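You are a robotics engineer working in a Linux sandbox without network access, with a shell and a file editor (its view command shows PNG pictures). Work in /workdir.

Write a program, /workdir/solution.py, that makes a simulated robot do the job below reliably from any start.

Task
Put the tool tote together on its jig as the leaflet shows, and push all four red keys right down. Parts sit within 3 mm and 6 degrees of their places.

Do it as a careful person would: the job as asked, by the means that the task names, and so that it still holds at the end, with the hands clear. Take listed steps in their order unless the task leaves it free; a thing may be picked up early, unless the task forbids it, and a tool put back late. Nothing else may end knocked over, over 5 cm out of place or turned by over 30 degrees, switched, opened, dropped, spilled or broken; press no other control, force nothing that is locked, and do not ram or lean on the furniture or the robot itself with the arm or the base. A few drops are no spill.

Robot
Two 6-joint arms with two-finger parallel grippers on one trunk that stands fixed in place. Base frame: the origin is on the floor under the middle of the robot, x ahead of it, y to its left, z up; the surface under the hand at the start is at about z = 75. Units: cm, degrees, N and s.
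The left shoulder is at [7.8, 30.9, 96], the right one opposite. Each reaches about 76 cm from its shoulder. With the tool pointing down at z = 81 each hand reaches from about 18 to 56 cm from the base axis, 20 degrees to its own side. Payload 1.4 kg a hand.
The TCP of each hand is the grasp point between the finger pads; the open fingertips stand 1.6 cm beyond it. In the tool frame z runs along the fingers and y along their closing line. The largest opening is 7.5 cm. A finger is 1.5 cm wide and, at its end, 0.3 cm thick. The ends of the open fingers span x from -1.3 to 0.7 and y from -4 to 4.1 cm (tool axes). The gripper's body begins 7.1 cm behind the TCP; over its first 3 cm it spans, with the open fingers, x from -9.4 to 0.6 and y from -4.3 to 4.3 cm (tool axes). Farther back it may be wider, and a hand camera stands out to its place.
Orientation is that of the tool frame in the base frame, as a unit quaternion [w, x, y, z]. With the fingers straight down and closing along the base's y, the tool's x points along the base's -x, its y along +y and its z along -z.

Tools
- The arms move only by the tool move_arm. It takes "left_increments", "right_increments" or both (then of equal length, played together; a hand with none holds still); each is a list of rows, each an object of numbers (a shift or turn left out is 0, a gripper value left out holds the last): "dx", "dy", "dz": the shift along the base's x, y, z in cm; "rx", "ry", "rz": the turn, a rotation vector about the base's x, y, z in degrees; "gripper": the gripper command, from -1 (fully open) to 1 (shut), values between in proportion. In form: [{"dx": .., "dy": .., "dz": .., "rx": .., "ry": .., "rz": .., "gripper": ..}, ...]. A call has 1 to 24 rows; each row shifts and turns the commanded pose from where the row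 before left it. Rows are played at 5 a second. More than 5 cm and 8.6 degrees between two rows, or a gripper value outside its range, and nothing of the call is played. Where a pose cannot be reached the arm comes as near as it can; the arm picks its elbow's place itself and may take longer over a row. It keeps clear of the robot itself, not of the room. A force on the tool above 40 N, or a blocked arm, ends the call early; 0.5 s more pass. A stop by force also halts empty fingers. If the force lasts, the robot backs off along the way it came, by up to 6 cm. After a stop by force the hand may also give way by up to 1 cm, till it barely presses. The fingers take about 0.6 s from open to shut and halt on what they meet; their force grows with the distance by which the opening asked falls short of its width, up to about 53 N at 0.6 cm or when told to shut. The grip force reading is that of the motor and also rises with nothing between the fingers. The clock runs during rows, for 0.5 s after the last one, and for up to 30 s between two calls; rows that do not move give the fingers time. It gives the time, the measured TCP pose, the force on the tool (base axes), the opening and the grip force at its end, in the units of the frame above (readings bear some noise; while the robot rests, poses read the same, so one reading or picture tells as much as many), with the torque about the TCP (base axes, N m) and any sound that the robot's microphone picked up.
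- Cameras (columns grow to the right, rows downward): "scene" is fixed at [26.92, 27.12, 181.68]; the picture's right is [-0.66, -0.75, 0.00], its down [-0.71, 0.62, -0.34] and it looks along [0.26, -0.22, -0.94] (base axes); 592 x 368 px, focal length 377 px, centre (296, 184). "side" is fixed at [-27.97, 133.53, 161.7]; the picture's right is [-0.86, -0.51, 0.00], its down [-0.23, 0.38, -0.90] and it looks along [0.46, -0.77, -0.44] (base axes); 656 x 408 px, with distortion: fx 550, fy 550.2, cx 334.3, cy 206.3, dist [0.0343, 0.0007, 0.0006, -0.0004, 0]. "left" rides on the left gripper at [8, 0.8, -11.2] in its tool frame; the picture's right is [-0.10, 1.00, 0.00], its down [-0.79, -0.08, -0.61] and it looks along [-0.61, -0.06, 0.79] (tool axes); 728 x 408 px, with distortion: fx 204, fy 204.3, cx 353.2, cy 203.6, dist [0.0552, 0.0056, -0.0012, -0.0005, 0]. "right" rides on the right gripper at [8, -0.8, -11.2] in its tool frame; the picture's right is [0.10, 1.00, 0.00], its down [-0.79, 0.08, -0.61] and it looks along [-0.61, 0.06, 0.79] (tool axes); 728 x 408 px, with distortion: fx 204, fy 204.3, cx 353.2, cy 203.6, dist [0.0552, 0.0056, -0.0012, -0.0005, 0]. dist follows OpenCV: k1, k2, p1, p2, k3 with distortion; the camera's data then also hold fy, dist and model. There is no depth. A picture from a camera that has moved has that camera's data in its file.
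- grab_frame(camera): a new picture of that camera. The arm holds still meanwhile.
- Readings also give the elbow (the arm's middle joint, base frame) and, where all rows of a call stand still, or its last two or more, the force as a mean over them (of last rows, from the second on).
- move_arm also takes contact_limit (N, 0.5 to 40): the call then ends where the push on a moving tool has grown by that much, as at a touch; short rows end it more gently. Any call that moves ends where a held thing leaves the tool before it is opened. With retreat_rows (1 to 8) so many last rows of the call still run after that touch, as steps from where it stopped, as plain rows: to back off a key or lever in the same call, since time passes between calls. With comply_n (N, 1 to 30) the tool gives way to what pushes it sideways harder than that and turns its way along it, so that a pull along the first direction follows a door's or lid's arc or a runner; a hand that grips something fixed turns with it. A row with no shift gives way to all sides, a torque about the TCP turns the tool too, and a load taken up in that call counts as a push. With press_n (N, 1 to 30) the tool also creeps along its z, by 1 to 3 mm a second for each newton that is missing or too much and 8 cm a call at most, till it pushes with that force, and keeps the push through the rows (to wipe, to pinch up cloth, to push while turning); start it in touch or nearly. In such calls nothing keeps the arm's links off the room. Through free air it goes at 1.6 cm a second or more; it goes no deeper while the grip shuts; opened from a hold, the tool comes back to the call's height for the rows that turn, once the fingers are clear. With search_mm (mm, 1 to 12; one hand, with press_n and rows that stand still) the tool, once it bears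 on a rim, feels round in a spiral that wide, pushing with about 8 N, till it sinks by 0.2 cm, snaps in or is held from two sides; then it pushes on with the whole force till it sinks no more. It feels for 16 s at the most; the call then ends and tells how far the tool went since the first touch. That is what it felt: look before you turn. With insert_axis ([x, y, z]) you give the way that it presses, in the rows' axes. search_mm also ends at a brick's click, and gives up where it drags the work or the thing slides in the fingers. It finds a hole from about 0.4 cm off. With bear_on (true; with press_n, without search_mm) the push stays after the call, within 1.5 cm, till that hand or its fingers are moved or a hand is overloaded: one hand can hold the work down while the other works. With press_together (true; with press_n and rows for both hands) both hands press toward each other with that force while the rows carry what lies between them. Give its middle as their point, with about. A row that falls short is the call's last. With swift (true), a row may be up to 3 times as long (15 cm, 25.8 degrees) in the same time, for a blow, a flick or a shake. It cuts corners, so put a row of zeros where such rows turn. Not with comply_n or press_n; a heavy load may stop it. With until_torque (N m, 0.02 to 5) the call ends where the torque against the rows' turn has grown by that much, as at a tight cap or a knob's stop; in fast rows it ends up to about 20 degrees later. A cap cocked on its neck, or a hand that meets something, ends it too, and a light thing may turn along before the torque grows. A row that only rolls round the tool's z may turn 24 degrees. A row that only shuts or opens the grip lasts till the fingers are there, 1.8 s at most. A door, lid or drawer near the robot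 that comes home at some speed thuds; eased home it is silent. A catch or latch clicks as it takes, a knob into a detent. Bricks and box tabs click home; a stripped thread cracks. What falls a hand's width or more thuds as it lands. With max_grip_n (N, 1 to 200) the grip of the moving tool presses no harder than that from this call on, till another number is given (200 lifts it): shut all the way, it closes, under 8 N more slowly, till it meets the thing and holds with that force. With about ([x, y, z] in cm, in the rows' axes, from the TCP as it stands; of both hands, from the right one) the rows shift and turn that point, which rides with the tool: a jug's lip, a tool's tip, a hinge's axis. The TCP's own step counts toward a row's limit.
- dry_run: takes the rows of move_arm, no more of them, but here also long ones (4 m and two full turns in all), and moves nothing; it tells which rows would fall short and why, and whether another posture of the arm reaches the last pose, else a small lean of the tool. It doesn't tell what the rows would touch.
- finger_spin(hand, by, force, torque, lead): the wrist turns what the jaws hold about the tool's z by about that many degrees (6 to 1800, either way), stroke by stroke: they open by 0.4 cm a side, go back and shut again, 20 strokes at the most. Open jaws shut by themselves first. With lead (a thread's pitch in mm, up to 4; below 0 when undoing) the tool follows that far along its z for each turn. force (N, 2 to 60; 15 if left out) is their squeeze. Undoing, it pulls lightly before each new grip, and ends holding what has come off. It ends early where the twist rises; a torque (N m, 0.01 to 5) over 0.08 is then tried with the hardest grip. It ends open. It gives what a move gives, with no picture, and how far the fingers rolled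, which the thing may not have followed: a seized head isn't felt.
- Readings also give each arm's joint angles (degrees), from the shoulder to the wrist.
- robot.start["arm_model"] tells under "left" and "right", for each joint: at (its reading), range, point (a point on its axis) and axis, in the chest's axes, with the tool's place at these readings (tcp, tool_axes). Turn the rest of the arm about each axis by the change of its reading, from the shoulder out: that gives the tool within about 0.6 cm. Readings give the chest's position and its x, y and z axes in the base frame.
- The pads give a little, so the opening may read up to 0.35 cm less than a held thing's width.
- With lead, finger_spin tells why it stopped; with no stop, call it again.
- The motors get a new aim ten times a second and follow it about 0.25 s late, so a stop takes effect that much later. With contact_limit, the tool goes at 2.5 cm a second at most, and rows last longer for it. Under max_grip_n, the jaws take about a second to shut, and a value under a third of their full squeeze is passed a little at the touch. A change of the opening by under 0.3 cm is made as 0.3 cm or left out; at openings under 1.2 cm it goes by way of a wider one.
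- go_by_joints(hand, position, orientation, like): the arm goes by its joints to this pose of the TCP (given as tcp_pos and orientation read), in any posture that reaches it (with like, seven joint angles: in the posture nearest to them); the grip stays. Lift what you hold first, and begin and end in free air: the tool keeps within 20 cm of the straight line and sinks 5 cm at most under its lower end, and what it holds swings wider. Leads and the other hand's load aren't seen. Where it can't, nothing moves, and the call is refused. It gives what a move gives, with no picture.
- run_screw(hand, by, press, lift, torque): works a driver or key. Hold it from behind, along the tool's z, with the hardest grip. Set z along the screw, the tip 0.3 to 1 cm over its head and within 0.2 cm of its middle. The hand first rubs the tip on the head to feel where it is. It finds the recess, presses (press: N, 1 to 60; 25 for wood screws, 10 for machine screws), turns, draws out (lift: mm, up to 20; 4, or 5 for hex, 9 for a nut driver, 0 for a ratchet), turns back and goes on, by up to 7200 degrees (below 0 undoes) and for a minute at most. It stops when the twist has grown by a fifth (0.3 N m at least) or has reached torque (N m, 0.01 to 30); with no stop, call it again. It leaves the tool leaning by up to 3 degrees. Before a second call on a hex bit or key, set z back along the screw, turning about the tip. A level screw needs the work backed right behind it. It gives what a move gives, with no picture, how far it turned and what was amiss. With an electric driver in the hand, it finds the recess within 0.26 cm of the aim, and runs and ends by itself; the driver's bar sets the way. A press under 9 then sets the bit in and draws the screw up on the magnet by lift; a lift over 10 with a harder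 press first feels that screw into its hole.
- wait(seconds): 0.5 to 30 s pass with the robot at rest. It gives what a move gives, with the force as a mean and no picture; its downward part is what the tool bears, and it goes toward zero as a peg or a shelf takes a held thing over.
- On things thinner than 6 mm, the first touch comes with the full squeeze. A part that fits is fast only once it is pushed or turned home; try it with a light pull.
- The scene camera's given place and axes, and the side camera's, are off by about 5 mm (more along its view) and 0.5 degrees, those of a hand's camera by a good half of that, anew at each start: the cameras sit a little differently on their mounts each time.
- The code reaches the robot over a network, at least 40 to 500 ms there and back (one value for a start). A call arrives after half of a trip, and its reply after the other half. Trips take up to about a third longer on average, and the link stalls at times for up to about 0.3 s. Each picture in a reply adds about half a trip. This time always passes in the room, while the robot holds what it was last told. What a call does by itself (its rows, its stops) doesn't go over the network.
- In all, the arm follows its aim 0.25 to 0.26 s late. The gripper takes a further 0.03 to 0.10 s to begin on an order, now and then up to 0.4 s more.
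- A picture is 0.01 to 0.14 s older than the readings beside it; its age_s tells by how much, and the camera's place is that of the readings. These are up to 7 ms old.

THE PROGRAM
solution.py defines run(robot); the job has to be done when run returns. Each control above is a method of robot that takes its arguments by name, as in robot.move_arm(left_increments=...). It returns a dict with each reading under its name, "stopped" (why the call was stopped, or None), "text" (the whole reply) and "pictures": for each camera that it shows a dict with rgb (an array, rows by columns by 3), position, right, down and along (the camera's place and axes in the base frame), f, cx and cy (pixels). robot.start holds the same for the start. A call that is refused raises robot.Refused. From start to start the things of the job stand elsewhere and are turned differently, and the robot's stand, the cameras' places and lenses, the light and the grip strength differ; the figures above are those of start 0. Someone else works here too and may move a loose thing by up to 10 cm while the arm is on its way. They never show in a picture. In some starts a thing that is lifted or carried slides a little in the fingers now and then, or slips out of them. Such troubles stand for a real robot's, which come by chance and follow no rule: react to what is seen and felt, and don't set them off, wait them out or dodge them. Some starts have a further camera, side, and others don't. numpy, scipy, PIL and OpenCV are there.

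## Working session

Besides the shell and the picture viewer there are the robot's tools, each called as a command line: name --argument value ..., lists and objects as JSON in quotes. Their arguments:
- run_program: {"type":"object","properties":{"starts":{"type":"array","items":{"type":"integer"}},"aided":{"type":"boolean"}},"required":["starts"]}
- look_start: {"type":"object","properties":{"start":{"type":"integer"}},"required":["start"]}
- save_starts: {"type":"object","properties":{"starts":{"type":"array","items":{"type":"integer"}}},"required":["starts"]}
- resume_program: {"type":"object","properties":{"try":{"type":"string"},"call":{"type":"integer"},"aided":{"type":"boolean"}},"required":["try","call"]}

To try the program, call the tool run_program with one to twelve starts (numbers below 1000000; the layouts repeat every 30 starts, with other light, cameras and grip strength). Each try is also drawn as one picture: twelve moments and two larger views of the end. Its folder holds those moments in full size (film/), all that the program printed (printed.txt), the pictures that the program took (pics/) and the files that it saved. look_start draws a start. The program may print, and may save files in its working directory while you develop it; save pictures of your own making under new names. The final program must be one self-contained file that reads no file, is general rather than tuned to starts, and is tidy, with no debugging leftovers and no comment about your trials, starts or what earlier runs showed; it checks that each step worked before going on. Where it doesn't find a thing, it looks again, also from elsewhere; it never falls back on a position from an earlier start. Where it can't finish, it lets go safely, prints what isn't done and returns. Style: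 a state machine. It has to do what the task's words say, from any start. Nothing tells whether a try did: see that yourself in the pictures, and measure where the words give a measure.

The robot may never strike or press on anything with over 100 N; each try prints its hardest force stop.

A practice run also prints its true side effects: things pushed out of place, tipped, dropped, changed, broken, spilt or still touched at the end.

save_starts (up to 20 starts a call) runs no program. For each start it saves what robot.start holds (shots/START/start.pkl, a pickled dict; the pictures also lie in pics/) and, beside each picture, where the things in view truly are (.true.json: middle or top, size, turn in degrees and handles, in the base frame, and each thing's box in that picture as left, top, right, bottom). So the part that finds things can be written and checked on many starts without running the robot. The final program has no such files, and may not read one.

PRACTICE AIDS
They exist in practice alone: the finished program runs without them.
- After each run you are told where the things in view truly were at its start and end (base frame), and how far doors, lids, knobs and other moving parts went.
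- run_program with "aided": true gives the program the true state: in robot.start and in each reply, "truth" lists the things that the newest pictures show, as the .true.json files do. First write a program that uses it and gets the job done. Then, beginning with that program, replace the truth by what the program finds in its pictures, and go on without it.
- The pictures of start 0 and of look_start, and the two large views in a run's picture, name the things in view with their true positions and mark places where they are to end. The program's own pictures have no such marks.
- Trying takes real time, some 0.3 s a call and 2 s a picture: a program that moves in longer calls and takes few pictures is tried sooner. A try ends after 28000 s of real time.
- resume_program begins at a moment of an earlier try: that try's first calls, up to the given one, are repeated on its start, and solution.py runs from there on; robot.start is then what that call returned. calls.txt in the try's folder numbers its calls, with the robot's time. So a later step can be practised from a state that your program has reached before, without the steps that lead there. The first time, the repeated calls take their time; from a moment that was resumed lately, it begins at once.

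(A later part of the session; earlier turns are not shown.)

```bash
cd /workdir && cat src/50_world.py; cat dev/dbg.py; cat dev/build.py; cat r.sh
```

```text
# ---------------------------------------------------------------- what is known about the scene

# Pixels by which a whole straight edge may seem to lie off its place.
LINE_ERROR = 0.3
# Below this share of agreeing edges a picture is not believed.
POOR_FIT = 0.3


def climb(score, start, doubt, rounds=5, count=240):
    """The best-scoring pose near the start, by drawing ever narrower samples."""
    random, middle = np.random.default_rng(0), np.zeros(6)
    for _ in range(rounds):
        trials = random.multivariate_normal(middle, doubt, count)
        best = trials[np.argsort(-score(start @ twist(trials)))[:count // 12]]
        middle, doubt = best.mean(0), 0.8 * np.cov(best.T) + 0.1 * doubt
    return start @ twist(middle)


def tone_agreement(view, points, tones, cameras):
    """Correlation of the points' own tones with the picture, for each pose of the camera."""
    seen = sample(view.tone, view.project(points, cameras)) * TONE_WEIGHTS
    seen, tones = seen - seen.mean(-2, keepdims=True), (tones - tones.mean(0)) * TONE_WEIGHTS
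    return (seen * tones).sum((-1, -2)) / (np.linalg.norm(seen, axis=(-1, -2)) * np.linalg.norm(tones) + 1e-9)


class Body:
    """A thing with a pose: fixed, lying loose, or riding in the hand that holds it.

    Its guide is the slot that it was last pushed into, until it has been seen to sit there."""

    def __init__(self, name, shape, place=None):
        self.name, self.shape, self.known = name, shape, place is not None
        self.local = self.last_rest = place if self.known else np.eye(4)
        self.holder = self.block = self.slot = self.guide = None

    @property
    def pose(self):
        return self.holder.pose @ self.local if self.holder else self.local

    @property
    def solid(self):
        return self.shape, self.pose


class World:
    """The bodies and the arms, with one covariance over all that is unknown about them."""

    def __init__(self, fixed, parts):
        self.fixed, self.parts, self.arms = fixed, parts, []
        self.finger, self.carriage, self.palm = finger_shape(), carriage_shape(), palm_shape()
        self.wrist, self.limb = wrist_shape(), limb_shape()
        self.table = Shape([box(-23, 19, -50, 50, -3, -BOARD_THICKNESS)], "pine", 50)
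        for k, part in enumerate(parts):
            part.block = np.arange(6 * k, 6 * k + 6)
        self.cov = np.diag(np.r_[np.tile(spread(0.01, 0.05), len(parts)), Arm.DOUBT, Arm.DOUBT] ** 2)

    @property
    def bodies(self):
        return self.fixed + [part for part in self.parts if part.known]

    def find_jig(self, view):
        """The pose of the robot's base frame from a fixed camera, and how well the jig matches there."""
        solids = [body.solid for body in self.bodies] + [(self.table, np.eye(4))]
        above = np.array(list(itertools.product(np.arange(-22.3, 19, 1.5), np.arange(-49.3, 50, 1.5), [30])))
        reach, which, _ = cast(solids, above, np.tile(-Z, (len(above), 1)))
        points, tones = above - np.outer(reach, Z), np.array([TONES[shape.material] for shape, _ in solids])[which]

        def score(jigs):
            return np.concatenate([tone_agreement(view, points, tones, inverse(batch) @ view.pose)
                                   for batch in np.array_split(jigs, len(jigs) // 200 + 1)])

        guesses = np.array([shift(x, y, TABLE_HEIGHT + BOARD_THICKNESS) @ spin("z", angle * DEG) for x, y, angle
                            in itertools.product(range(34, 70, 3), range(-27, 28, 3), range(-24, 25, 8))])
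        jig = climb(score, guesses[score(guesses).argmax()], np.diag(spread((2, 2, 0), (0, 0, 4)) ** 2))
        return inverse(jig), score(jig[None])[0]

    def link(self, body):
        out = body.holder.link(len(self.cov)) if body.holder else np.zeros((6, len(self.cov)))
        if body.block is not None:
            out[:, body.block] = adjoint(body.pose)
        return out

    def loosen(self, parts, sigmas, frame=None):
        """Allows for an unseen motion of the parts, all as one, in the axes of a frame."""
        frame = shift(parts[0].pose[:3, 3]) if frame is None else frame
        effect = np.zeros((len(self.cov), 6))
        for part in parts:
            effect[part.block] = adjoint(inverse(part.pose) @ frame) * sigmas
        self.cov = self.cov + effect @ effect.T

    def assume(self, part, place, sigmas, frame=None, holder=None):
        """Forgets what was known of a part and starts from a new guess."""
        part.holder, part.known = holder, True
        part.local = inverse(holder.pose) @ place if holder else place
        self.cov = self.cov.copy()
        self.cov[part.block], self.cov[:, part.block] = 0, 0
        self.loosen([part], sigmas, frame)

    def relabel(self, part, turn):
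        """Describes a part by a turn that leaves it the same."""
        change = np.eye(len(self.cov))
        change[np.ix_(part.block, part.block)] = adjoint(inverse(turn))
        part.local, self.cov = part.local @ turn, change @ self.cov @ change.T

    def doubt(self, part):
        """Standard deviations of a part's pose, in its own axes."""
        link = adjoint(inverse(part.pose)) @ self.link(part)
        return np.sqrt(np.diag(link @ self.cov @ link.T))

    def age(self, arm):
        """An arm's passing errors change as it moves."""
        keep = np.exp(-arm.travelled / (15 * DEG) - min(arm.travelled / DEG, 0.1))
        block, arm.travelled = arm.block[-6:], 0.0
        scale = np.ones(len(self.cov))
        scale[block] = keep
        self.cov = self.cov * scale * scale[:, None]
        self.cov[block, block] += (1 - keep ** 2) * (0.15 * DEG) ** 2
        arm.errors = arm.errors * np.array([1, 1, 1, keep])[:, None]
        arm.refresh()

    def save(self):
        return self.cov, [dict(vars(thing)) for thing in self.parts + self.arms]

    def restore(self, saved):
        self.cov = saved[0]
        for thing, state in zip(self.parts + self.arms, saved[1]):
            vars(thing).update(state)

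    def correct(self, step):
        for arm in self.arms:
            arm.correct(step)
        for part in self.parts:
            part.local = part.local @ twist(step[part.block])

    def hand_solids(self, arm, tool=None, opening=None):
        tool, half = arm.pose if tool is None else tool, shift(0, (opening or arm.opening) / 2, 0)
        jaws = (tool @ half, tool @ np.diag([1, -1, 1, 1]) @ half)
        return [*itertools.product((self.finger, self.carriage), jaws), (self.palm, tool)]

    def arm_solids(self, arm, tool=None):
        """The whole of an arm, roughly, as it stands in the way of the other one."""
        tool = arm.pose if tool is None else tool
        limbs = arm.base @ arm.chain(arm.angles_for(tool))[1:3]
        return self.hand_solids(arm, tool) + [(self.wrist, tool)] + [(self.limb, limb) for limb in limbs]

    def solids(self, arm, without=None):
        return [body.solid for body in self.bodies if body is not without] + self.hand_solids(arm) + self.arm_solids(arm.other)

    def absorb(self, arm, view, fingers=False):
        """Moves the estimate until the model's edges lie on the picture's, and notes the share that do."""
        bodies, size = self.bodies, len(self.cov)
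        camera = arm.link(size, camera=True)
        links = np.array([self.link(body) for body in bodies] + [arm.link(size)] * 2) - camera
        doubts = links @ self.cov @ links.transpose(0, 2, 1)
        moved, view.pose = np.zeros(size), arm.camera
        blind = view.blind_spot(self.hand_solids(arm)[2 * fingers:])
        blind = np.maximum(blind, np.minimum(view.blind_spot(self.arm_solids(arm.other)[:2]), 1))
        for scale in (8, 4, 2, 1.2, 0.7):
            solids = self.solids(arm)
            which, index, points, pixels, normals = view.edges(solids, range(len(bodies) + 2 * fingers))
            local = np.array([solids[i][0].points[k] for i, k in zip(which, index)])
            lines = np.unique([(i, solids[i][0].lines[k]) for i, k in zip(which, index)], axis=0, return_inverse=True)[1]
            gradient = view.gradient(points, normals)
            slopes = np.c_[gradient, np.cross(points, gradient)]
            doubt = np.sqrt(np.einsum("ni,nij,nj->n", slopes, doubts[which], slopes))
            if scale > 1.2 and (doubt > scale / 2).sum() < 10:
                continue
            width = np.clip(1.5 * doubt, min(scale, 1), scale)
            offsets, strengths, plain = view.find_edges(solids, pixels, normals, int(3 * scale + 1), blind)
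            trust = np.minimum(strengths / 0.35, 1) * np.sqrt(strengths / (strengths[:, :1] + 1e-6))
            for _ in range(4):
                frames = np.array([frame for _, frame in self.solids(arm)])[which]
                now = view.project(carry(frames, local[:, None])[:, 0])
                gaps = offsets - ((now - pixels) * normals).sum(1)[:, None]
                weights = trust / (1 + (gaps / width[:, None]) ** 2) ** 2
                pick = np.arange(len(gaps)), weights.argmax(1)
                gap, weight = gaps[pick], weights[pick] / (1.5 * width) ** 2
                weight /= 1 + LINE_ERROR ** 2 * np.bincount(lines, weight)[lines]
                information, pull = np.zeros((size, size)), np.zeros(size)
                for i in np.unique(which):
                    own = which == i
                    weighted = slopes[own].T * weight[own]
                    information += links[i].T @ (weighted @ slopes[own]) @ links[i]
                    pull += links[i].T @ (weighted @ gap[own])
                system = np.eye(size) + self.cov @ information
                step = np.linalg.solve(system, self.cov @ pull - moved)
                self.correct(step)
                moved, view.pose = moved + step, arm.camera
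        self.cov = np.linalg.solve(system, self.cov)
        self.cov = (self.cov + self.cov.T) / 2
        agrees = (np.abs(gap) < 1) & (strengths[pick] > 0.1)
        votes = plain * np.minimum(6 / np.bincount(lines)[lines], 1)
        view.fit = agrees[plain].mean()
        view.shares = {body: np.average(agrees, weights=votes * (which == i))
                       for i, body in enumerate(bodies) if votes[which == i].sum() > 8}

    def align(self, arm, view):
        """Brings a camera that is far off near enough for its edges to be matched."""
        view.pose = arm.camera
        solids = self.solids(arm) + [(self.table, np.eye(4))]
        rays = view.rays(view.grid(9).reshape(-1, 2))
        reach, which, _ = cast(solids, view.pose[:3, 3], rays)
        tones = np.array([TONES[shape.material] for shape, _ in solids])[which]
        use = (which >= 0) & (tones[:, 2] > TONES["black"][2])
        points = view.pose[:3, 3] + rays[use] * reach[use, None]
        link = adjoint(inverse(view.pose)) @ arm.link(len(self.cov), camera=True)
        doubt = link @ self.cov @ link.T
        found = climb(lambda cameras: tone_agreement(view, points, tones[use], cameras), view.pose,
                      doubt + np.diag(spread(0.3, 1) ** 2), rounds=7)
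        step = apart(inverse(view.pose) @ found, np.eye(4))
        self.correct(self.cov @ link.T @ np.linalg.solve(doubt, step))

    def look(self, arm, fingers=False):
        """Takes a picture with the arm's camera and learns from it."""
        for each in self.arms:
            self.age(each)
        view = View(arm.robot.grab_frame(camera=arm.name)["pictures"][arm.name])
        before, enough = self.save(), POOR_FIT
        if fingers:
            self.align(arm, view)
        self.absorb(arm, view, fingers)
        if view.fit < POOR_FIT and not fingers:
            self.restore(before)
            self.cov = self.cov + np.diag(np.isin(np.arange(len(self.cov)), arm.block[-6:]) * DEG ** 2)
            self.align(arm, view)
            self.absorb(arm, view)
            enough = 2 * POOR_FIT
        if view.fit < enough:
            self.restore(before)
            view.pose, view.fit, view.shares = arm.camera, 0.0, {}
        self.balance(arm, view)
        return view

    def recapture(self, arm, view, part, sigmas, frame, guesses):
        """Where a part's edges agree badly, tries whether it has moved by more than was allowed for."""
        before, shares = self.save(), view.shares
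        pixels, outcomes = view.project(carry(part.pose, part.shape.outline)), [(max(shares[part] + 0.17, 0.45), before, shares)]
        for guess in (part.pose, *guesses):
            part.local = part.local @ inverse(part.pose) @ guess
            self.loosen([part], sigmas, frame)
            self.absorb(arm, view)
            if np.linalg.norm(view.project(carry(part.pose, part.shape.outline)) - pixels, axis=1).max() > 1.5:
                outcomes.append((view.shares.get(part, 0), self.save(), view.shares))
            self.restore(before)
        _, best, view.shares = max(outcomes, key=lambda outcome: outcome[0])
        self.restore(best)
        view.pose = arm.camera
        return best is not before

    def balance(self, arm, view):
        """Takes the camera's colour cast from the blue of the board."""
        pixels = view.grid(16).reshape(-1, 2)
        on_board = (cast(self.solids(arm), view.pose[:3, 3], view.rays(pixels))[1] == 0) & (sample(view.glare, pixels) == 0)
        if on_board.sum() > 40:
            arm.tint = np.median(sample(view.tone, pixels[on_board]), axis=0)[:2] - TONES["blue"][:2]
        view.tint = arm.tint

    def is_gone(self, arm, view, part):
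        """Whether much of a part's place shows in a picture, with neither its colour nor its edges."""
        outline = view.project(carry(part.pose, part.shape.outline))
        low, high = np.clip([outline.min(0), outline.max(0)], 3, view.size - 4)
        pixels = np.stack(np.meshgrid(*np.linspace(low, high, 45).T), -1).reshape(-1, 2)
        rays = view.rays(pixels)
        reach = cast([part.solid], view.pose[:3, 3], rays)[0]
        whole = cv2.erode(np.isfinite(reach).reshape(45, 45).astype(np.uint8), np.ones((3, 3))).ravel() > 0
        alike = sample(view.looks_like(part.shape.material).astype(np.float32), pixels)
        hidden = cv2.dilate(view.blind_spot(self.hand_solids(arm)), np.ones((7, 7))) + view.glare
        inner = whole & (reach < cast(self.solids(arm, part), view.pose[:3, 3], rays)[0])
        inner &= (alike > 0.5) | (sample(hidden, pixels) == 0)
        shows = inner.mean() * np.prod(high - low) > 40 and inner.sum() * view.contains(outline).mean() > 0.4 * whole.sum()
        return shows and view.fit >= POOR_FIT and alike[inner].mean() < 0.3 and view.shares.get(part, 0) < 0.5

    def gaps(self, points, ignore=(), enough=3.0, more=()):
        """The gap from each point to the bodies that no hand holds, and to further solids."""
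        flat = points.reshape(-1, 3)
        gaps = np.full(len(flat), float(enough))
        for shape, frame in [body.solid for body in self.bodies if not body.holder and body not in ignore] + [*more]:
            hull = carry(frame, np.array(list(itertools.product(*zip(shape.low, shape.high)))))
            near = np.flatnonzero(flat[:, 2] < hull[:, 2].max() + enough)
            near = near[((flat[near] > hull.min(0) - enough) & (flat[near] < hull.max(0) + enough)).all(1)]
            if len(near):
                gaps[near] = np.minimum(gaps[near], shape.distance(carry(inverse(frame), flat[near])))
        return gaps.reshape(points.shape[:-1])
"""dev harness: logging, overlays, checkpoints"""
import sys,os,pickle,time,copy
sys.path.insert(0,'/workdir/dev')
import tote
from tote import *
np.set_printoptions(precision=2,suppress=True,linewidth=220)
class Proxy:
    def __init__(s,robot): s.r=robot; s.start=robot.start; s.Refused=robot.Refused; s.n=0; s.truth=robot.start.get('truth'); s.pic=None; s.B=s.hold=s.job=None; s.t=0; s.last=None
    def __getattr__(s,k):
        if k.startswith('__'): raise AttributeError(k)
        def f(**kw):
            s.n+=1; r=getattr(s.r,k)(**kw)
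            if r.get('truth'): s.truth=r['truth']
            if k=='grab_frame': s.pic=r['pictures'][kw['camera']]
            elif k!='dry_run': s.t=r.get('t',s.t); s.last=r
            if k=='dry_run' and 'would meet' in r['text']: log(' dry',r['text'][:120])
            if k not in ('grab_frame','dry_run') and (r['stopped'] or 'out of reach' in r['text'] or 'ound' in r['text'] or 'heard' in r['text']): log('!!',r['stopped'],[l for l in r['text'].split('\n') if not l.startswith(('left_','right_','chest','t:','truth'))][:4])
            return r
        return f
    def __reduce__(s): return (Dummy,())
class Dummy: pass
P=None
def log(*a):
    with open('log.txt','a') as f: print(f'[{P.n if P else 0}]',*a,file=f)
def overlay(world,arm,v,sc=1,rgb=None):
    rgb=np.clip(v.smooth-12,0,255) if rgb is None else rgb
    im=cv2.resize((255*(rgb[:,:,::-1]/255.)**.7).astype(np.uint8),None,fx=sc,fy=sc,interpolation=cv2.INTER_CUBIC)
    so=world.solids(arm); wh,k,X_,u,n=v.edges(so,range(len(so)-1))
    for x,i in zip(((u+.5)*sc-.5).round().astype(int),wh):
        c=(0,255,0) if i>=len(world.fixed) else (255,255,0)
        im[x[1]:x[1]+1+(sc>1),x[0]:x[0]+1+(sc>1)]=c
    return np.ascontiguousarray(im[::-1,::-1])
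_look=World.look; NL=[0]
def look(s,arm,*a,**k):
    os.makedirs('L',exist_ok=True); t=time.process_time(); pre=s.save(); pre=(pre[0].astype(np.float64),[{k_:(v_ if not isinstance(v_,(Body,Arm,Shape,Proxy)) else ('ref',(s.parts+s.arms).index(v_)) if v_ in s.parts+s.arms else 'keep') for k_,v_ in d.items()} for d in pre[1]])
    v=_look(s,arm,*a,**k); dt=time.process_time()-t
    post=s.save(); post=(post[0],[{k_:(v_ if not isinstance(v_,(Body,Arm,Shape,Proxy)) else ('ref',(s.parts+s.arms).index(v_)) if v_ in s.parts+s.arms else 'keep') for k_,v_ in d.items()} for d in post[1]])
    pic=dict(P.pic); rgb=pic.pop('rgb'); pic['png']=cv2.imencode('.png',rgb,[cv2.IMWRITE_PNG_COMPRESSION,1])[1]
    pickle.dump(dict(pre=pre,post=post,pic=pic,arm=arm.name,args=(a,k),truth=P.truth,cam=v.pose),open(f'L/{P.n:04d}.pkl','wb'))
    if not os.path.exists('L/world.pkl'): pickle.dump(s,open('L/world.pkl','wb'))
    log('look',arm.name,'fit %.2f'%v.fit,'%.1fs'%dt,' '.join('%s:%.2f'%(b.name,q) for b,q in v.shares.items() if q is not None and b.block is not None))
    return v
def install(robot):
    global P
    P=Proxy(robot); World.look=look; return P
def load(run,n,which='post',w=None):
    w=w or pickle.load(open(f'{run}/L/world.pkl','rb')); d=pickle.load(open(f'{run}/L/{int(n):04d}.pkl','rb')); th=w.parts+w.arms
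    w.arms[0].other,w.arms[1].other=w.arms[::-1]; w.cov=d[which][0]; w.carriage,w.palm=carriage_shape(),palm_shape()
    for t,st in zip(th,d[which][1]):
        for k,v in st.items():
            if isinstance(v,str) and v=='keep': continue
            setattr(t,k,th[v[1]] if isinstance(v,tuple) and len(v)==2 and isinstance(v[0],str) and v[0]=='ref' else v)
    pic=d['pic']; pic['rgb']=cv2.imdecode(pic['png'],1); v=View(pic); v.rgb=pic['rgb']; arm=[a for a in w.arms if a.name==d['arm']][0]; v.pose=arm.camera
    class Rb:
        def grab_frame(s,camera): return dict(pictures={camera:pic})
    arm.robot=Rb()
    return w,arm,v,d

# ---- job harness
def fmt(T):
    r=Rotation.from_matrix(T[:3,:3]).as_rotvec()/DEG
    return '(%.2f %.2f %.2f)'%tuple(T[:3,3])
def d6(d): return '(%.2f %.2f %.2f | %.1f %.1f %.1f)'%tuple(d/spread(1,1))
NAMES={'tote end':'end','tote side':'side','tote divider':'divider','tote handle':'handle','tenon key':'key','tote bottom':'bottom'}
def versus(part):
    if not P.truth or P.B is None: return ''
    c=centre_of(part)[:3,3]; ts=[t for t in P.truth if NAMES.get(t['name'])==part.name]
    if not ts: return ''
    t=min(ts,key=lambda t:np.linalg.norm(np.array(t['centre'])-P.B-c)); p=np.array(t['centre'])-P.B
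    return 'true(%.1f %.1f %.1f y%.0f t%.0f) est-true(%.2f %.2f %.2f)'%(*p,t['yaw'],t['tilt'],*(c-p))
def trace(cls,name,after):
    f=getattr(cls,name)
    def g(s,*a,**k):
        r=f(s,*a,**k); after(s,r,*a,**k); return r
    setattr(cls,name,g)
def traces():
    def slide(s,r,goal,pace=0,touching=False): log(' slide',s.name[0],'T' if touching else '','to',fmt(goal),'miss',d6(s.miss(goal)),'F',s.force.round(0))
    trace(Arm,'slide',slide)
    trace(Arm,'grip',lambda s,r,o:log(' grip',s.name[0],o,'->',s.opening))
    trace(Planner,'travel',lambda s,r,arm,goal,o=None:log(' travel',arm.name[0],fmt(goal),'miss',d6(arm.miss(goal)),'room %.0f'%arm.room(arm.angles)))
    def watch(s,r,arm,o=None):
        p=arm.held; J=P.job
        log(' watch',p.name,'at',d6(apart(p.pose,J.slot.goal)),'inhand',d6(apart(inverse(CONTACT)@p.local@(inverse(p.local) if P.hold is None else P.hold)@CONTACT,SAME)),versus(p))
    trace(Handling,'watch',watch)
    def take(s,r,g): P.hold=squared(g.hold); log(' took',g.arm.name,g.part.name,'merit %.2f'%g.merit,'open',g.opening,[i for i,h in enumerate(KINDS[g.part.name].lifts) if h is g.hold])
    trace(Handling,'take',take)
    def pr(*a):
        import traceback
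        e=sys.exc_info()[1]; log('##',*a); print(*[str(x)[:130] for x in a])
        if e is not None and not isinstance(e,Setback): log('##!',traceback.format_exc()); print('CRASH')
    tote.print=pr
    trace(Handling,'stroke',lambda s,r,arm,a,b,spot,force=0,wiggle=None:log(' stroke f',np.round(force,1),'W' if wiggle is not None else '','to',d6(apart(b@shift(spot),P.job.slot.goal@shift(spot)))[:18],'at',d6(-s.offset(arm,P.job.slot.goal,spot)),'F',arm.force.round(0)))
    trace(Handling,'press',lambda s,r,arm,tool,spot,d,f:log(' press',f,'miss',d6(arm.miss(tool,spot)),'F',arm.force.round(0),P.job.slot.part and versus(P.job.slot.part)))
    trace(Handling,'post_observer',lambda s,r,*a:log(' observer',s.observer and fmt(s.observer.camera)))
    def follow(s,r,*a,**k):
        with open('K.pkl','ab') as f: pickle.dump((s.name,s.angles,s.aim,s.force,P.last[s.name+'_ft_torque'],s.side,s.bias,s.held and s.held.name,a[1:],a[0]),f)
    trace(Arm,'follow',follow)
    trace(World,'recapture',lambda s,r,arm,v,p,*a:log(' recapture',arm.name,p.name,r,'%.2f'%v.shares.get(p,-1),len(a[2])))
    trace(Handling,'confirm',lambda s,r,arm,p:log(' confirm',p.name,fmt(p.pose),versus(p)))
    trace(Handling,'find',lambda s,r,arm,v,p,near=None:r and log(' find',p.name,fmt(p.pose),p.pose[2,:3],'yaw %.0f'%np.degrees(np.arctan2(*(-p.pose[1::-1,2] if p.name=='key' else p.pose[1::-1,0]))),versus(p)))
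def drive(robot,resume=None,stop=None):
    import traceback
    rb=install(robot); traces(); os.makedirs('C',exist_ok=True)
    if resume:
        import glob
        job,name,rb.n,B=pickle.load(open(glob.glob(f'/workdir/runs/{resume[0]}*/C/{resume[1]:04d}*.pkl')[0],'rb')); job.robot=rb
        if B is not None: rb.B=B
        for a in job.world.arms:
            a.robot=rb
            if not hasattr(a,'lens'): a.lens=Lens(pickle.load(open('/workdir/shots/0/start.pkl','rb'))['pictures'][a.name])
        job.world.arms[0].other,job.world.arms[1].other=job.world.arms[::-1]
        fresh=leaflet()
        for a,b in zip(job.slots,fresh): a.offsets,a.holds,a.nominal,a.relays=b.offsets,b.holds,b.nominal,0
        state=getattr(job,name)
        rb.start=dict(pickle.load(open('/workdir/shots/0/start.pkl','rb')),truth=rb.truth); rb.start['pictures'].pop('side',0); f2=Job(rb)
        for a,b in ((job,f2),(job.planner,f2.planner),(job.hands,f2.hands),(job.world,f2.world),*zip(job.slots,f2.slots),*zip(job.world.arms,f2.world.arms),*zip(job.world.parts,f2.world.parts)):
            for k,v in vars(b).items():
                if not hasattr(a,k) or k in ('shape','backdrop'): setattr(a,k,v)
    else:
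        job=Job(rb); state=job.find_jig
        e=[t for t in rb.truth or [] if t['name']=='tote end']
        if len({tuple(t['centre']) for t in e})==2: rb.B=np.array([e[0]['centre'][0]-5,np.mean(list({t['centre'][1] for t in e})),76.1])
    rb.job=job
    try:
        while state:
            log('==',state.__name__,job.slot and job.slot.label,'t=%.0f'%rb.t,*([d6(apart(job.slot.part.pose,job.slot.nominal)),versus(job.slot.part)] if job.slot and job.slot.part else []))
            pickle.dump((job,state.__name__,rb.n,getattr(rb,'B',None)),open(f'C/{rb.n:04d}.pkl','wb'))
            if stop and stop(job,state.__name__): break
            state=job.step(state) if hasattr(job,'step') else state()
    except Exception: log(traceback.format_exc()); print(traceback.format_exc()[-600:])
    return job
import glob
open('/workdir/dev/tote.py','w').write(''.join(open(f).read() for f in sorted(glob.glob('/workdir/src/*.py'))).rstrip()+'\n')
#!/bin/bash
# r.sh RUN CALL 'stop expression'  -> writes the dev stub
cd /workdir; python dev/build.py
R=None; [ "$1" != "-" ] && R="('$1',$2)"
cat > solution.py <<F
import os; os.environ['OMP_NUM_THREADS']='1'; os.environ['OPENBLAS_NUM_THREADS']='1'
import sys; sys.path.insert(0,'/workdir/dev')
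from dbg import *
def run(robot):
    drive(robot,$R,lambda j,s:${3:-False})
F
python -c "
import sys; sys.path.insert(0,'dev')
import dbg"
```

```bash
cd /workdir && python dev/build.py && cp dev/tote.py solution.py && head -60 solution.py
```

```text
"""Puts the tool tote together on its jig, in the order of the leaflet.

The parts and the jig are modelled as solids. Every picture of a hand camera is matched against
these solids, which tells where the parts are and how far each arm is from its readings.
Lengths are in cm. Poses are 4 x 4 matrices in the jig's frame: the origin lies on the board under
the middle of the tote, x points away from the robot, y to its left and z up.
"""
import contextlib
import functools
import itertools
from typing import NamedTuple

import cv2
import numpy as np
from scipy.optimize import least_squares
from scipy.spatial import cKDTree
from scipy.spatial.transform import Rotation

DEG = np.pi / 180
X, Y, Z = np.eye(3)


# ---------------------------------------------------------------- rigid motions

def pose(turn=np.eye(3), place=(0, 0, 0)):
    place = np.asarray(place, float)
    out = np.zeros(np.broadcast_shapes(turn.shape[:-2], place.shape[:-1]) + (4, 4))
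    out[..., :3, :3], out[..., :3, 3], out[..., 3, 3] = turn, place, 1
    return out


def shift(*place):
    return pose(place=place if len(place) == 3 else place[0])


def spin(axis, angle):
    """Turn about the x, y or z axis by an angle, or by each of many angles."""
    i, j = {"x": (1, 2), "y": (2, 0), "z": (0, 1)}[axis]
    out = np.tile(np.eye(4), np.shape(angle) + (1, 1))
    out[..., i, i] = out[..., j, j] = np.cos(angle)
    out[..., j, i], out[..., i, j] = np.sin(angle), -np.sin(angle)
    return out


def inverse(frame):
    back = np.swapaxes(frame[..., :3, :3], -1, -2)
    return pose(back, -(back @ frame[..., :3, 3:])[..., 0])


def carry(frame, points):
    """Points given in a frame, or in each of many frames, as seen from outside it."""
    return points @ np.swapaxes(frame[..., :3, :3], -1, -2) + frame[..., None, :3, 3]


def twist(step):
    """The motion that shifts by step[:3] and turns by the rotation vector step[3:]."""
    step = np.asarray(step, float)
    return pose(Rotation.from_rotvec(step[..., 3:]).as_matrix(), step[..., :3])
```

run_program --starts '[30,31]'

```text
start 30: the program ran to its end; ended at 476 s after 293 calls; force stops 0; side effects: none; picture: runs/051_start30/film.png
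truly, at the start (base frame, cm): tote end middle [56.5, -29.2, 83.4], turned -90.0 degrees; tote handle middle [50.5, 38.5, 76.9], turned -172.0 degrees; tote end middle [56.5, 15.2, 83.4], turned 90.0 degrees; tenon key middle [46.9, 28.2, 76.8], turned -107.0 degrees; tote side middle [51.5, -37.0, 78.6], turned 0.0 degrees; tenon key middle [45.8, 20.2, 76.8], turned 57.0 degrees; tote side middle [51.5, -43.0, 78.6], turned 180.0 degrees; tenon key middle [47.5, 14.7, 76.8], turned -30.0 degrees; tote divider middle [56.5, 22.0, 78.5], turned 0.0 degrees; tenon key middle [39.6, 7.3, 76.8], turned 135.0 degrees; tote divider middle [56.5, 27.5, 78.5], turned 0.0 degrees; tote bottom middle [51.5, -7.0, 78.7], turned -90.0 degrees; tool tote jig board middle [49.0, -7.0, 77.2], turned -90.0 degrees
truly, at the end (base frame, cm): tote end middle [51.4, -17.8, 83.4], turned -90.0 degrees; tote handle middle [50.5, 38.5, 76.9], turned -172.0 degrees; tote end middle [51.5, 3.8, 83.4], turned 90.0 degrees; tenon key middle [51.5, 5.2, 79.7], turned -90.0 degrees; tote side middle [51.5, -37.0, 78.6], turned 0.0 degrees; tenon key middle [46.3, 20.2, 76.8], turned 149.0 degrees; tote side middle [51.5, -43.0, 78.6], turned 180.0 degrees; tenon key middle [46.0, 7.4, 76.8], turned -29.0 degrees; tote divider middle [56.5, 22.0, 78.5], turned 0.0 degrees; tenon key middle [39.6, 7.3, 76.8], turned 134.0 degrees; tote divider middle [56.5, 27.5, 78.5], turned 0.0 degrees
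left key of the bottom, fetch: the key is no longer where it was
right key of the bottom, relay: the left arm cannot reach that far
right key of the bottom, recover: no place to put the key down
right key of the bottom, recover: no place to put the key down
right key of the bottom, recover: no place to put the key down
right key of the bottom, recover: no place to put the key down
right key of the bottom, recover: no place to put the key down
right key of the bottom, recover: no place to put the key down
right key of the bottom, recover: no place to put the key down
right key of the bottom, recover: no place to put the key down
right key of the bottom, recover: no place to put the key down
right key of the bottom, recover: no place to put the key down
right key of the bottom, give_up: no place to put the key down
Not done: right end, right key of the bottom, far side, near side, right divider, left divider, handle, left key of the handle, right key of the handle

start 31: the program ran to its end; ended at 1382 s after 873 calls; force stops 0; side effects: none; picture: runs/051_start31/film.png
truly, at the start (base frame, cm): tote end middle [51.5, -24.2, 83.4], turned -90.0 degrees; tote handle middle [45.5, 39.0, 76.9], turned 0.0 degrees; tote end middle [51.5, 20.2, 83.4], turned 90.0 degrees; tenon key middle [29.9, 27.5, 76.8], turned 20.0 degrees; tote side middle [46.5, -32.0, 78.6], turned 0.0 degrees; tenon key middle [42.1, 24.4, 76.8], turned -148.0 degrees; tote side middle [46.5, -38.0, 78.6], turned 180.0 degrees; tenon key middle [28.0, 21.2, 76.8], turned -2.0 degrees; tote divider middle [51.5, 27.0, 78.5], turned 0.0 degrees; tenon key middle [36.8, 7.2, 76.8], turned 80.0 degrees; tote divider middle [51.5, 32.5, 78.5], turned 0.0 degrees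; tote bottom middle [46.5, -2.0, 78.7], turned -90.0 degrees; tool tote jig board middle [44.0, -2.0, 77.2], turned -90.0 degrees
truly, at the end (base frame, cm): tote end middle [46.4, -12.8, 83.4], turned -90.0 degrees; tote handle middle [46.4, -2.1, 88.3], turned -90.0 degrees; tote end middle [46.5, 8.7, 83.4], turned 90.0 degrees; tenon key middle [46.5, 10.2, 79.7], turned -90.0 degrees; tote side middle [41.5, -1.9, 82.4], turned 90.0 degrees; tenon key middle [46.4, -14.2, 88.9], turned 90.0 degrees; tote side middle [51.5, -2.0, 82.4], turned -90.0 degrees; tenon key middle [46.5, 10.1, 88.9], turned -90.0 degrees; tote divider middle [46.5, -5.4, 82.3], turned 0.0 degrees; tenon key middle [46.5, -14.2, 79.7], turned 90.0 degrees; tote divider middle [46.5, 1.6, 82.3], turned 0.0 degrees
right divider, fit_divider: the divider has missed the way in
left divider, fit_divider: the divider does not go in
The tote is together, with all four keys down.
```

View /workdir/runs/051_start30/film.png

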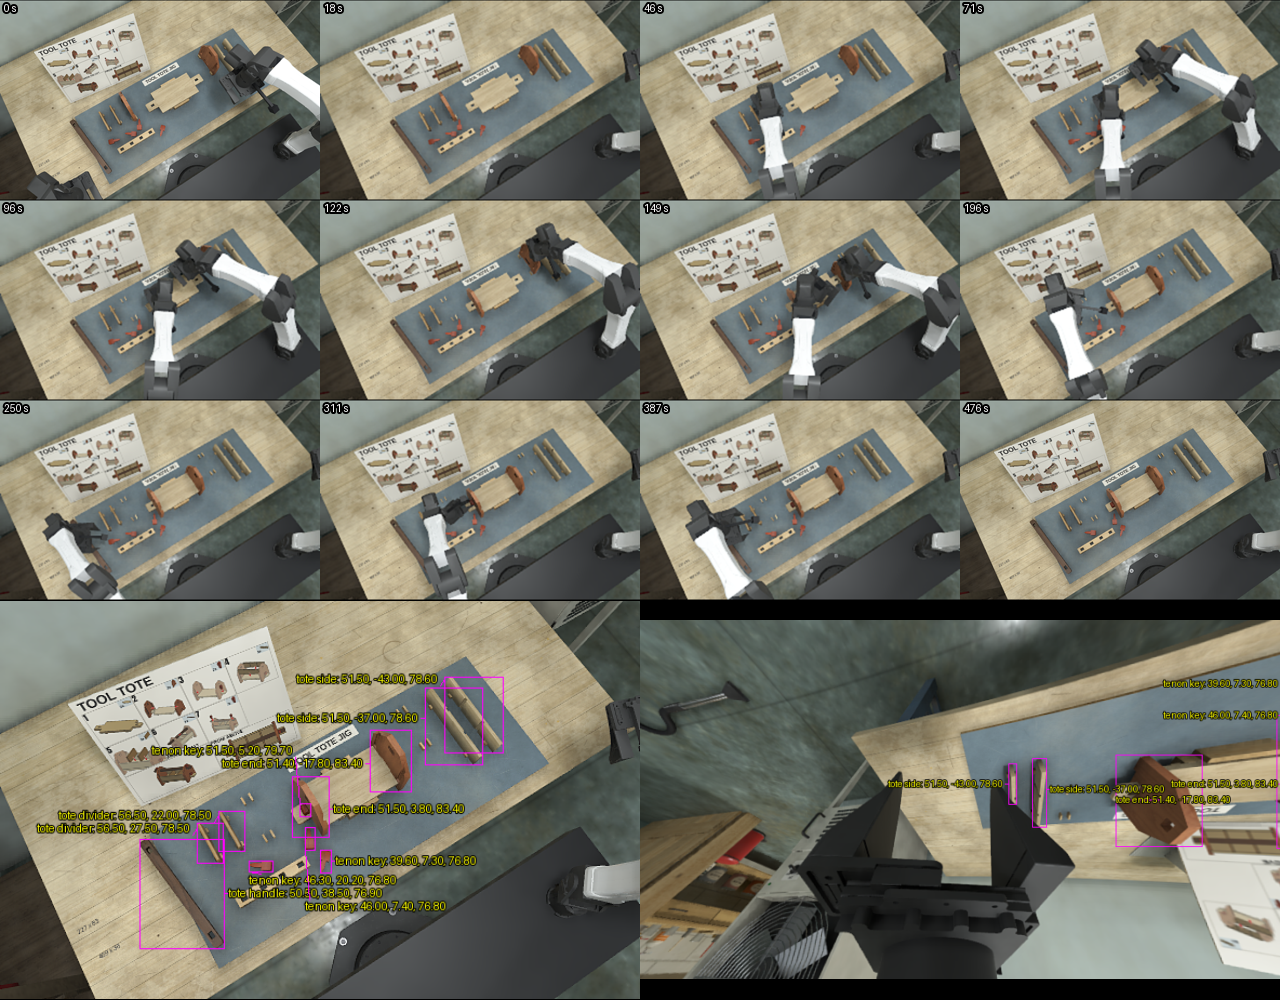

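```bash
cd /workdir && cat src/60_plan.py; tail -32 runs/051_start30/calls.txt | cut -c1-200
```

```text
# ---------------------------------------------------------------- keeping clear of things

# Degrees by which an arm may swing across the robot's front to work down at the board.
MOST_SWING = 60
CROSSING_GAP = 1.8
# The x and z of the front edge of the plate that carries the arms.
TRUNK_EDGE = np.array([16, 85.5])


class Grasp(NamedTuple):
    """A way to take a part: the turn under which it is seen, the tool's pose on it, and the opening."""
    merit: float
    arm: Arm
    part: Body
    turn: np.ndarray
    hold: np.ndarray
    opening: float


def gripped_width(part, hold):
    hold = squared(hold)
    pads = carry(hold, np.array(list(itertools.product((-0.3, 0.15, 0.6), [0], (0.3, 0.65, 1.0, 1.4)))))
    return sum(20 - part.shape.cast(pads - 20 * way, np.tile(way, (len(pads), 1)))[0].min()
               for way in (hold[:3, 1], -hold[:3, 1]))


def backed_off(tool, distance):
    """The tool drawn back, half along its fingers and half upward."""
    back = Z - 0.7 * tool[:3, 2]
    return shift(np.multiply.outer(distance, back / np.linalg.norm(back))) @ tool


class Planner:
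    """Checks and finds ways for a hand, and for what it carries, among the known bodies."""

    def __init__(self, world):
        self.world, self.failed = world, []
        self.backdrop = Shape([box(17.5, 60, -90, 90, -BOARD_THICKNESS, 27)], "white", 50), SAME

    def arm_gaps(self, arm, angles, opening, ignore=(), load=None, more=()):
        """The least gap of the hand, its load and the forearm in each posture; the board may come nearer."""
        world = self.world
        points = hand_points(opening) if load is None else np.vstack([hand_points(opening), load])
        trunk = (carry(arm.flange(angles), points)[..., ::2] - TRUNK_EDGE).max(-1)
        points = carry(arm.place(angles), points)
        joints = carry(arm.base, arm.joint_lines(angles)[0])
        limbs = np.concatenate([np.linspace(joints[..., k, :], joints[..., k + 1, :], 5, axis=-2) for k in (2, 3)], -2)
        more, ignore = [*more, self.backdrop], [*ignore, world.fixed[0]]
        beside = (np.abs(points[..., :2] - BOARD_MIDDLE) - BOARD_REACH).max(-1)
        above = np.minimum(np.maximum(points[..., 2], beside), points[..., 2] + BOARD_THICKNESS)
        return np.min([world.gaps(points, ignore, 3.0, more).min(-1), above.min(-1) + 0.6, trunk.min(-1),
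                       world.gaps(limbs, ignore, 8.0, more).min(-1) - 5], axis=0)

    def in_the_way(self, arm, tools=()):
        """The solids of the other arm and its load, where it is and at further poses."""
        other = arm.other
        return [solid for tool in (other.pose, *tools) for solid in self.world.arm_solids(other, tool)
                + ([(other.held.shape, tool @ other.held.local)] if other.held else [])]

    def ladder(self, arm, foot, opening, load):
        """Postures that rise from a pose for as long as they stay clear, aslant if they must, and their gaps."""
        heights, ladders = np.arange(0, 26, 0.8), []
        rises = [np.outer(heights, Z + slant) for slant in (0 * Z, -0.3 * X, 0.3 * Y, -0.3 * Y, 0.3 * X, -foot[:3, 2])]
        for rise in [*rises, np.outer(heights, Z) - np.outer(np.minimum(heights, 2.4), Z + foot[:3, 2])]:
            rungs = arm.angles_for(shift(rise) @ foot)
            rungs = arm.eased_in(rungs, rungs[:1])
            gaps = self.arm_gaps(arm, rungs, opening, load=load, more=self.in_the_way(arm))
            ladders.append((rungs, gaps, min(gaps[0] - 0.2, 0.8) - np.minimum.accumulate(gaps)))
            if ladders[-1][2].max() < 0 and gaps.max() > CROSSING_GAP:
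                break
        least = max(min(squeeze[5] for _, _, squeeze in ladders), 0) + 1e-6
        ladders = [(rungs[squeeze < min(least, 0.6)], gaps[squeeze < min(least, 0.6)]) for rungs, gaps, squeeze in ladders]
        return max(ladders, key=lambda ladder: (ladder[1].max() > CROSSING_GAP, len(ladder[1])))

    def withdraw(self, arm):
        """Raises an empty hand off whatever it is at."""
        rungs = self.ladder(arm, arm.pose, arm.opening, np.zeros((0, 3)))[0][:6]
        if len(rungs) > 1:
            arm.sweep(rungs, 0.8)

    def objection(self, arm, postures):
        """What the robot would have against running through some postures."""
        postures = postures[np.unique(np.linspace(0, len(postures) - 1, 22).round().astype(int))]
        text = arm.robot.dry_run(**{arm.name + "_increments": arm.rows(postures, (99, 180))})["text"]
        return text if "would meet" in text else ""

    def crossings(self):
        """Heights at which to cross over, each with two bends to the path and the gap to keep: the plainest first."""
        levels, random = (-9, 3, 6, 9, 12, 15, 18, 21, 25, 30), np.random.default_rng(0)
        yield from ((level, np.zeros((2, 6)), CROSSING_GAP) for level in levels)
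        for k in range(300):
            bends = random.normal(size=(2, 6)) * [[1], [0.5]] * (12, 20, 20, 20, 12, 12) * min(0.4 + k / 100, 1.5) * DEG
            yield random.choice(levels), bends, CROSSING_GAP if k < 150 else 1.0

    def travel(self, arm, goal, opening=None):
        """Takes the hand to a pose by the lowest way that is clear: up, across by the joints, and down."""
        if arm.room(arm.angles_for(goal)) < -3:
            raise Setback(f"the {arm.name} arm cannot reach that far")
        load = carry(arm.held.local, arm.held.shape.outline) if arm.held else np.zeros((0, 3))
        widest, more, objections = max(arm.opening, opening or 0), self.in_the_way(arm), 0
        ladders = [self.ladder(arm, arm.pose, arm.opening, load), self.ladder(arm, goal, opening or arm.opening, load)]
        levels = [carry(arm.place(rungs), np.vstack([hand_points(widest), load]))[..., 2].min(1) for rungs, _ in ladders]
        for level, bends, margin in self.crossings():
            (up, up_gaps), (down, down_gaps) = [[column[:np.sum(heights < level) + 1] for column in ladder]
                                                for ladder, heights in zip(ladders, levels)]
            ends = np.array([up[-1], down[-1]])
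            shares = np.linspace(0, 1, int((np.ptp(ends, axis=0).max() + 3 * np.abs(bends).max()) / (2 * DEG)) + 2)
            across = np.c_[1 - shares, shares] @ ends + np.sin(np.outer(shares, (np.pi, 2 * np.pi))) @ bends
            across = arm.eased_in(across, ends)
            gaps = self.arm_gaps(arm, across, widest, load=load, more=more)
            if gaps.min() > margin and objections < 20:
                if not self.objection(arm, np.vstack([up[::3], across, down[::-3]])):
                    break
                objections += 1
        else:
            raise Setback(f"no clear way for the {arm.name} arm")
        for leg, gaps, width in ((up, up_gaps, None), (across, gaps, opening), (down[::-1], down_gaps, None)):
            if len(leg) > 1:
                arm.sweep(leg, 2.6 if gaps.min() > 1.5 else 1.3, width)

    def shown(self, arm, spots, tools, margin):
        """For each pose of an open hand, which spots lie within its picture and not behind its fingers."""
        eye, hand = arm.mount[:3, 3], self.world.hand_solids(arm, SAME, OPEN - margin / 25)
        free = np.isinf(cast(hand, eye, (carry(inverse(tools), spots) - eye).reshape(-1, 3))[0])
        return free.reshape(len(tools), -1) & arm.lens.contains(arm.lens.project(spots, tools @ arm.mount), margin)

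    def vantage(self, arm, spots, toward, distance, busy=()):
        """A pose from which the camera sees the spots, as nearly as it can from the given side and
        distance, and clear of the poses that the other hand is about to take."""
        world, other = self.world, arm.other
        tools = np.array([tool_at((0, 0, 0), heading, lean)
                          for heading in range(-90, 91, 15) for lean in range(-12, 61, 12)])
        sights = np.array([(across, -up, 1) for across in (-0.9, -0.45, 0, 0.45, 0.9) for up in (0.15, 0.55)])
        sights /= np.linalg.norm(sights, axis=1, keepdims=True)
        cameras, scales = tools @ arm.mount, np.array([1, 1.25, 1.55])[:, None, None]
        lines = sights @ np.swapaxes(cameras[:, :3, :3], 1, 2)
        eyes = spots.mean(0) - distance * scales[..., None] * lines
        tools = (shift(eyes - cameras[:, None, :3, 3]) @ tools[:, None]).reshape(-1, 4, 4)
        eyes, angles = eyes.reshape(-1, 3), arm.angles_for(tools)
        costs = np.arccos(np.clip(-lines @ toward / np.linalg.norm(toward), -1, 1)) + 0.6 * (scales - sights[:, 2])
        costs = costs.ravel() + 4 * (1 - self.shown(arm, spots, tools, 25).mean(1))
        costs += 0.08 * np.linalg.norm(angles - arm.angles, axis=1)
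        order = np.argsort(costs)
        order = order[(arm.room(angles[order]) > 3) & (angles[order, 2] > LEAST_BEND + EASY_MARGIN[2])]
        more = self.in_the_way(arm, busy) if len(busy) else []
        solids = [body.solid for body in world.bodies] + (world.arm_solids(other) if len(busy) else [])
        for batch in np.array_split(order, len(order) // 150 + 1):
            batch = batch[world.gaps(carry(tools[batch], hand_points(OPEN)[::11]), more=[*more, self.backdrop]).min(1) > 2.5]
            if not len(batch):
                continue
            sight = (spots - eyes[batch, None]).reshape(-1, 3)
            far = np.linalg.norm(sight, axis=1)
            hidden = cast(solids, np.repeat(eyes[batch], len(spots), 0), sight / far[:, None])[0] < far - 0.3
            hidden = hidden.reshape(len(batch), -1).mean(1)
            for k in np.argsort(costs[batch] + 3 * hidden)[:25]:
                if hidden[k] < 0.6 and self.arm_gaps(arm, angles[batch[k]], OPEN, more=more) > 2.2:
                    if not len(busy) or self.arms_pass(arm, angles[batch[k]], busy):
                        return tools[batch[k]]
        return None

    def arms_pass(self, arm, angles, busy):
        """Whether the robot lets an arm take a posture, with room to spare, and the other one its poses."""
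        other = arm.other
        postures = np.vstack([other.angles, other.angles_for(busy)])
        forearms = [np.linspace(*np.moveaxis(which.joint_lines(at)[0][..., 2:4, :], -2, 0), 8).reshape(-1, 3)
                    for which, at in ((arm, angles), (other, postures))]
        if cKDTree(forearms[0]).query(forearms[1])[0].min() < 20:
            return False
        own = arm.rows(np.linspace(arm.angles, angles + (3 * DEG * -arm.sign, 0, 0, 0, 0, 0), 8), (99, 180))
        theirs = other.rows(postures, (99, 180))
        reply = arm.robot.dry_run(**{arm.name + "_increments": own + [{}] * len(theirs),
                                     other.name + "_increments": [{}] * len(own) + theirs})
        return "other arm" not in reply["text"]

    def approach(self, part, hold):
        """How far the hand must back off from a hold to be clear of the part."""
        distances = np.arange(2, 9, 0.5)
        tips = carry(inverse(part.pose) @ backed_off(part.pose @ hold, distances), hand_points(0.0)[:40])
        clear = part.shape.distance(tips.reshape(-1, 3)).reshape(len(distances), -1).min(1) > 0.9
        return distances[np.argmax(clear)]

    def merit(self, arm, tools, opening, ignore):
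        """From 0 to 1 by how easily the hand gets to these poses; below 0 if it does not."""
        angles = arm.angles_for(tools)
        room = (min(arm.room(angles).min(), MOST_SWING + (arm.sign * angles[..., 0]).min() / DEG) + 2) / 10
        return room if room < 0 else min(room, (self.arm_gaps(arm, angles, opening, ignore).min() - 0.1) / 0.6, 1)

    def least_depth(self, arm, slot):
        """How far short of its place a held part must stop for the arm to keep off the other parts."""
        depths = np.arange(0, 2.1, 0.25)
        tools = shift(np.outer(-depths, slot.inward)) @ slot.goal @ inverse(arm.held.local)
        return depths[np.sum(self.arm_gaps(arm, arm.angles_for(tools[:-1]), arm.opening) < -0.1)]

    def grasps(self, arm, part, holds, place=None):
        """The ways to take a part where it is, or at another place, with one of the holds; the best first."""
        found = []
        for (rank, hold), turn in itertools.product(enumerate(holds), KINDS[part.name].turns):
            tool = (part.pose if place is None else place) @ turn @ hold
            if tool[2, 2] > -0.4 or abs(tool[2, 1]) > 0.6 or arm.room(arm.angles_for(tool)) < -2:
                continue
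            for slack, loss in ((2.2, 0), (1.4, 0.1), (0.8, 0.3)):
                opening = round(gripped_width(part, hold) + slack, 1)
                if not 0 < opening <= OPEN or part.shape.distance(carry(hold, hand_points(opening))).min() < 0.18:
                    break
                merit = self.merit(arm, backed_off(tool, np.linspace(0, self.approach(part, hold), 4)), opening, [part])
                loss += 0.3 * sum(np.abs(apart(tool, other) / spread(2, 20)).max() < 1 for other in self.failed)
                if merit > 0:
                    found.append(Grasp(merit - loss - 0.2 * rank / len(holds), arm, part, turn, hold, opening))
                if merit > 0.85:
                    break
            if sum(grasp.merit > 0.85 for grasp in found) > 7:
                break
        return sorted(found, key=lambda grasp: -grasp.merit)

    def free_places(self, part, sign):
        """Poses on free stretches of the board, the handiest for the arm on that side first."""
        rest = KINDS[part.name].rests[0]
        if part.name == "key":
            spots = [(x, y + 3 * sign) for x in (-13, -16.5) for y in (0, -5, 5, -10, 10)]
            headings = [-90 - sign * angle for angle in (20, -5, 50, 90, -45, 135, -90, 180)]
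        elif part.name == "handle":
            spots, headings = [(-2, 41), (-4, 39), (-1, 43), (-14.5, 8), (-17, 8), (-15, 0)], (0, 90, 70, 110)
        else:
            spots = itertools.product((-12, -6, 0, 6), sign * np.arange(-9, 43, 3))
            spots = sorted((spot for spot in spots if spot[0] < -10 or abs(spot[1]) > 19),
                           key=lambda spot: np.linalg.norm(spot - part.pose[:2, 3]))
            rest, headings = SAME, sorted((0, 180, 90, -90), key=lambda angle: -spin("z", angle * DEG)[:3, 0] @ part.pose[:3, 0])
        for heading, spot in itertools.product(headings, spots):
            place = shift(*spot, 0) @ spin("z", heading * DEG) @ rest
            points = carry(place, part.shape.outline)
            if (np.abs(points[:, :2] - BOARD_MIDDLE) < BOARD_REACH).all() and \
                    self.world.gaps(points, [part, self.world.fixed[0]]).min() > (2.5 if part.name == "key" else 1.0):
                yield place

    def handy_places(self, part, arm, holds):
        """The free places at which the arm could take a part with one of the holds."""
        return list(itertools.islice((place for place in self.free_places(part, arm.sign) if any(
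            grasp.merit > 0.6 for grasp in self.grasps(arm, part, holds, place))), 16))

    def setting_down(self, arm, part, hold, place, tilts):
        """The pose in which a hand can leave a part at a place, tilted about its length if it is to roll over."""
        for turn, tilt in itertools.product(KINDS[part.name].turns, tilts):
            goal = place @ turn @ spin("z" if part.name == "key" else "x", tilt * DEG)
            goal = shift(0, 0, -carry(goal, part.shape.points)[:, 2].min()) @ goal
            tools = backed_off(goal @ hold, np.array([0, 2, 4]))
            if tools[0, 2, 2] < -0.4 and self.merit(arm, tools, gripped_width(part, hold) + 0.8, [part]) > 0.4:
                return goal
        return None

    def relay(self, part, arm, holds):
        """A grasp on a part, and where to set it down so that the arm can then take it with one of the holds;
        failing that, so that it lies in the open and better turned."""
        lifts = [grasp for mover in self.world.arms for grasp in self.grasps(mover, part, KINDS[part.name].lifts or holds)]
        if not lifts:
            return None
        handy, places = self.handy_places(part, arm, holds), list(self.free_places(part, arm.sign))
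        tilts = (40, -40, 48, -48) if abs(part.pose[2, gripped_axis(holds[0])]) > 0.7 else (0,)
        plans = []
        for choice, loss in ((handy, 0), (places, 0.4)):
            for grasp in sorted(lifts, key=lambda grasp: -grasp.merit):
                if plans and grasp.merit - loss < plans[-1][0].merit:
                    break
                goals = (self.setting_down(grasp.arm, part, squared(grasp.hold), place, tilts) for place in choice)
                goal = next((goal for goal in goals if goal is not None), None)
                if goal is not None:
                    plans.append((grasp._replace(merit=grasp.merit - loss), goal))
        return plans[-1] if plans else None

    def plan(self, parts, arm, holds):
        """The best grasps on the parts, each with None, or with the place to set the part down at first."""
        plans = [(grasp, None) for part in parts for grasp in self.grasps(arm, part, holds)[:1]]
        if not any(grasp.merit > 0.55 for grasp, _ in plans):
            plans += filter(None, (self.relay(part, arm, holds) for part in parts))
        return plans

    def obstacles(self, slot, shape):
        """The loose parts that lie where a part has to pass to get into its slot."""
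        frames = np.concatenate([between(a, b, np.linspace(0, 1, 12)) for a, b in zip(slot.way, slot.way[1:])])
        swept = carry(frames, shape.outline).reshape(-1, 3)
        return [part for part in self.world.parts if part.known and not part.slot and not slot.has_taken(part)
                and part.shape.distance(carry(inverse(part.pose), swept)).min() < 0.7]
262 431.3 s move_arm
263 431.5 s grab_frame
264 432.6 s grab_frame
265 434.7 s move_arm
266 434.9 s grab_frame
267 436.0 s grab_frame
268 438.2 s move_arm
269 438.3 s grab_frame
270 439.4 s grab_frame
271 441.6 s move_arm
272 441.8 s grab_frame
273 442.9 s grab_frame
274 445.1 s move_arm
275 445.3 s grab_frame
276 446.4 s grab_frame
277 448.6 s move_arm
278 448.8 s grab_frame
279 449.9 s grab_frame
280 452.1 s move_arm
281 452.3 s grab_frame
282 453.4 s grab_frame
283 455.5 s move_arm
284 455.7 s grab_frame
285 456.8 s grab_frame
286 459.7 s move_arm
287 459.9 s dry_run
288 461.4 s move_arm
289 466.2 s move_arm
290 466.5 s dry_run
291 467.6 s move_arm
292 473.1 s move_arm
293 476.4 s move_arm
```

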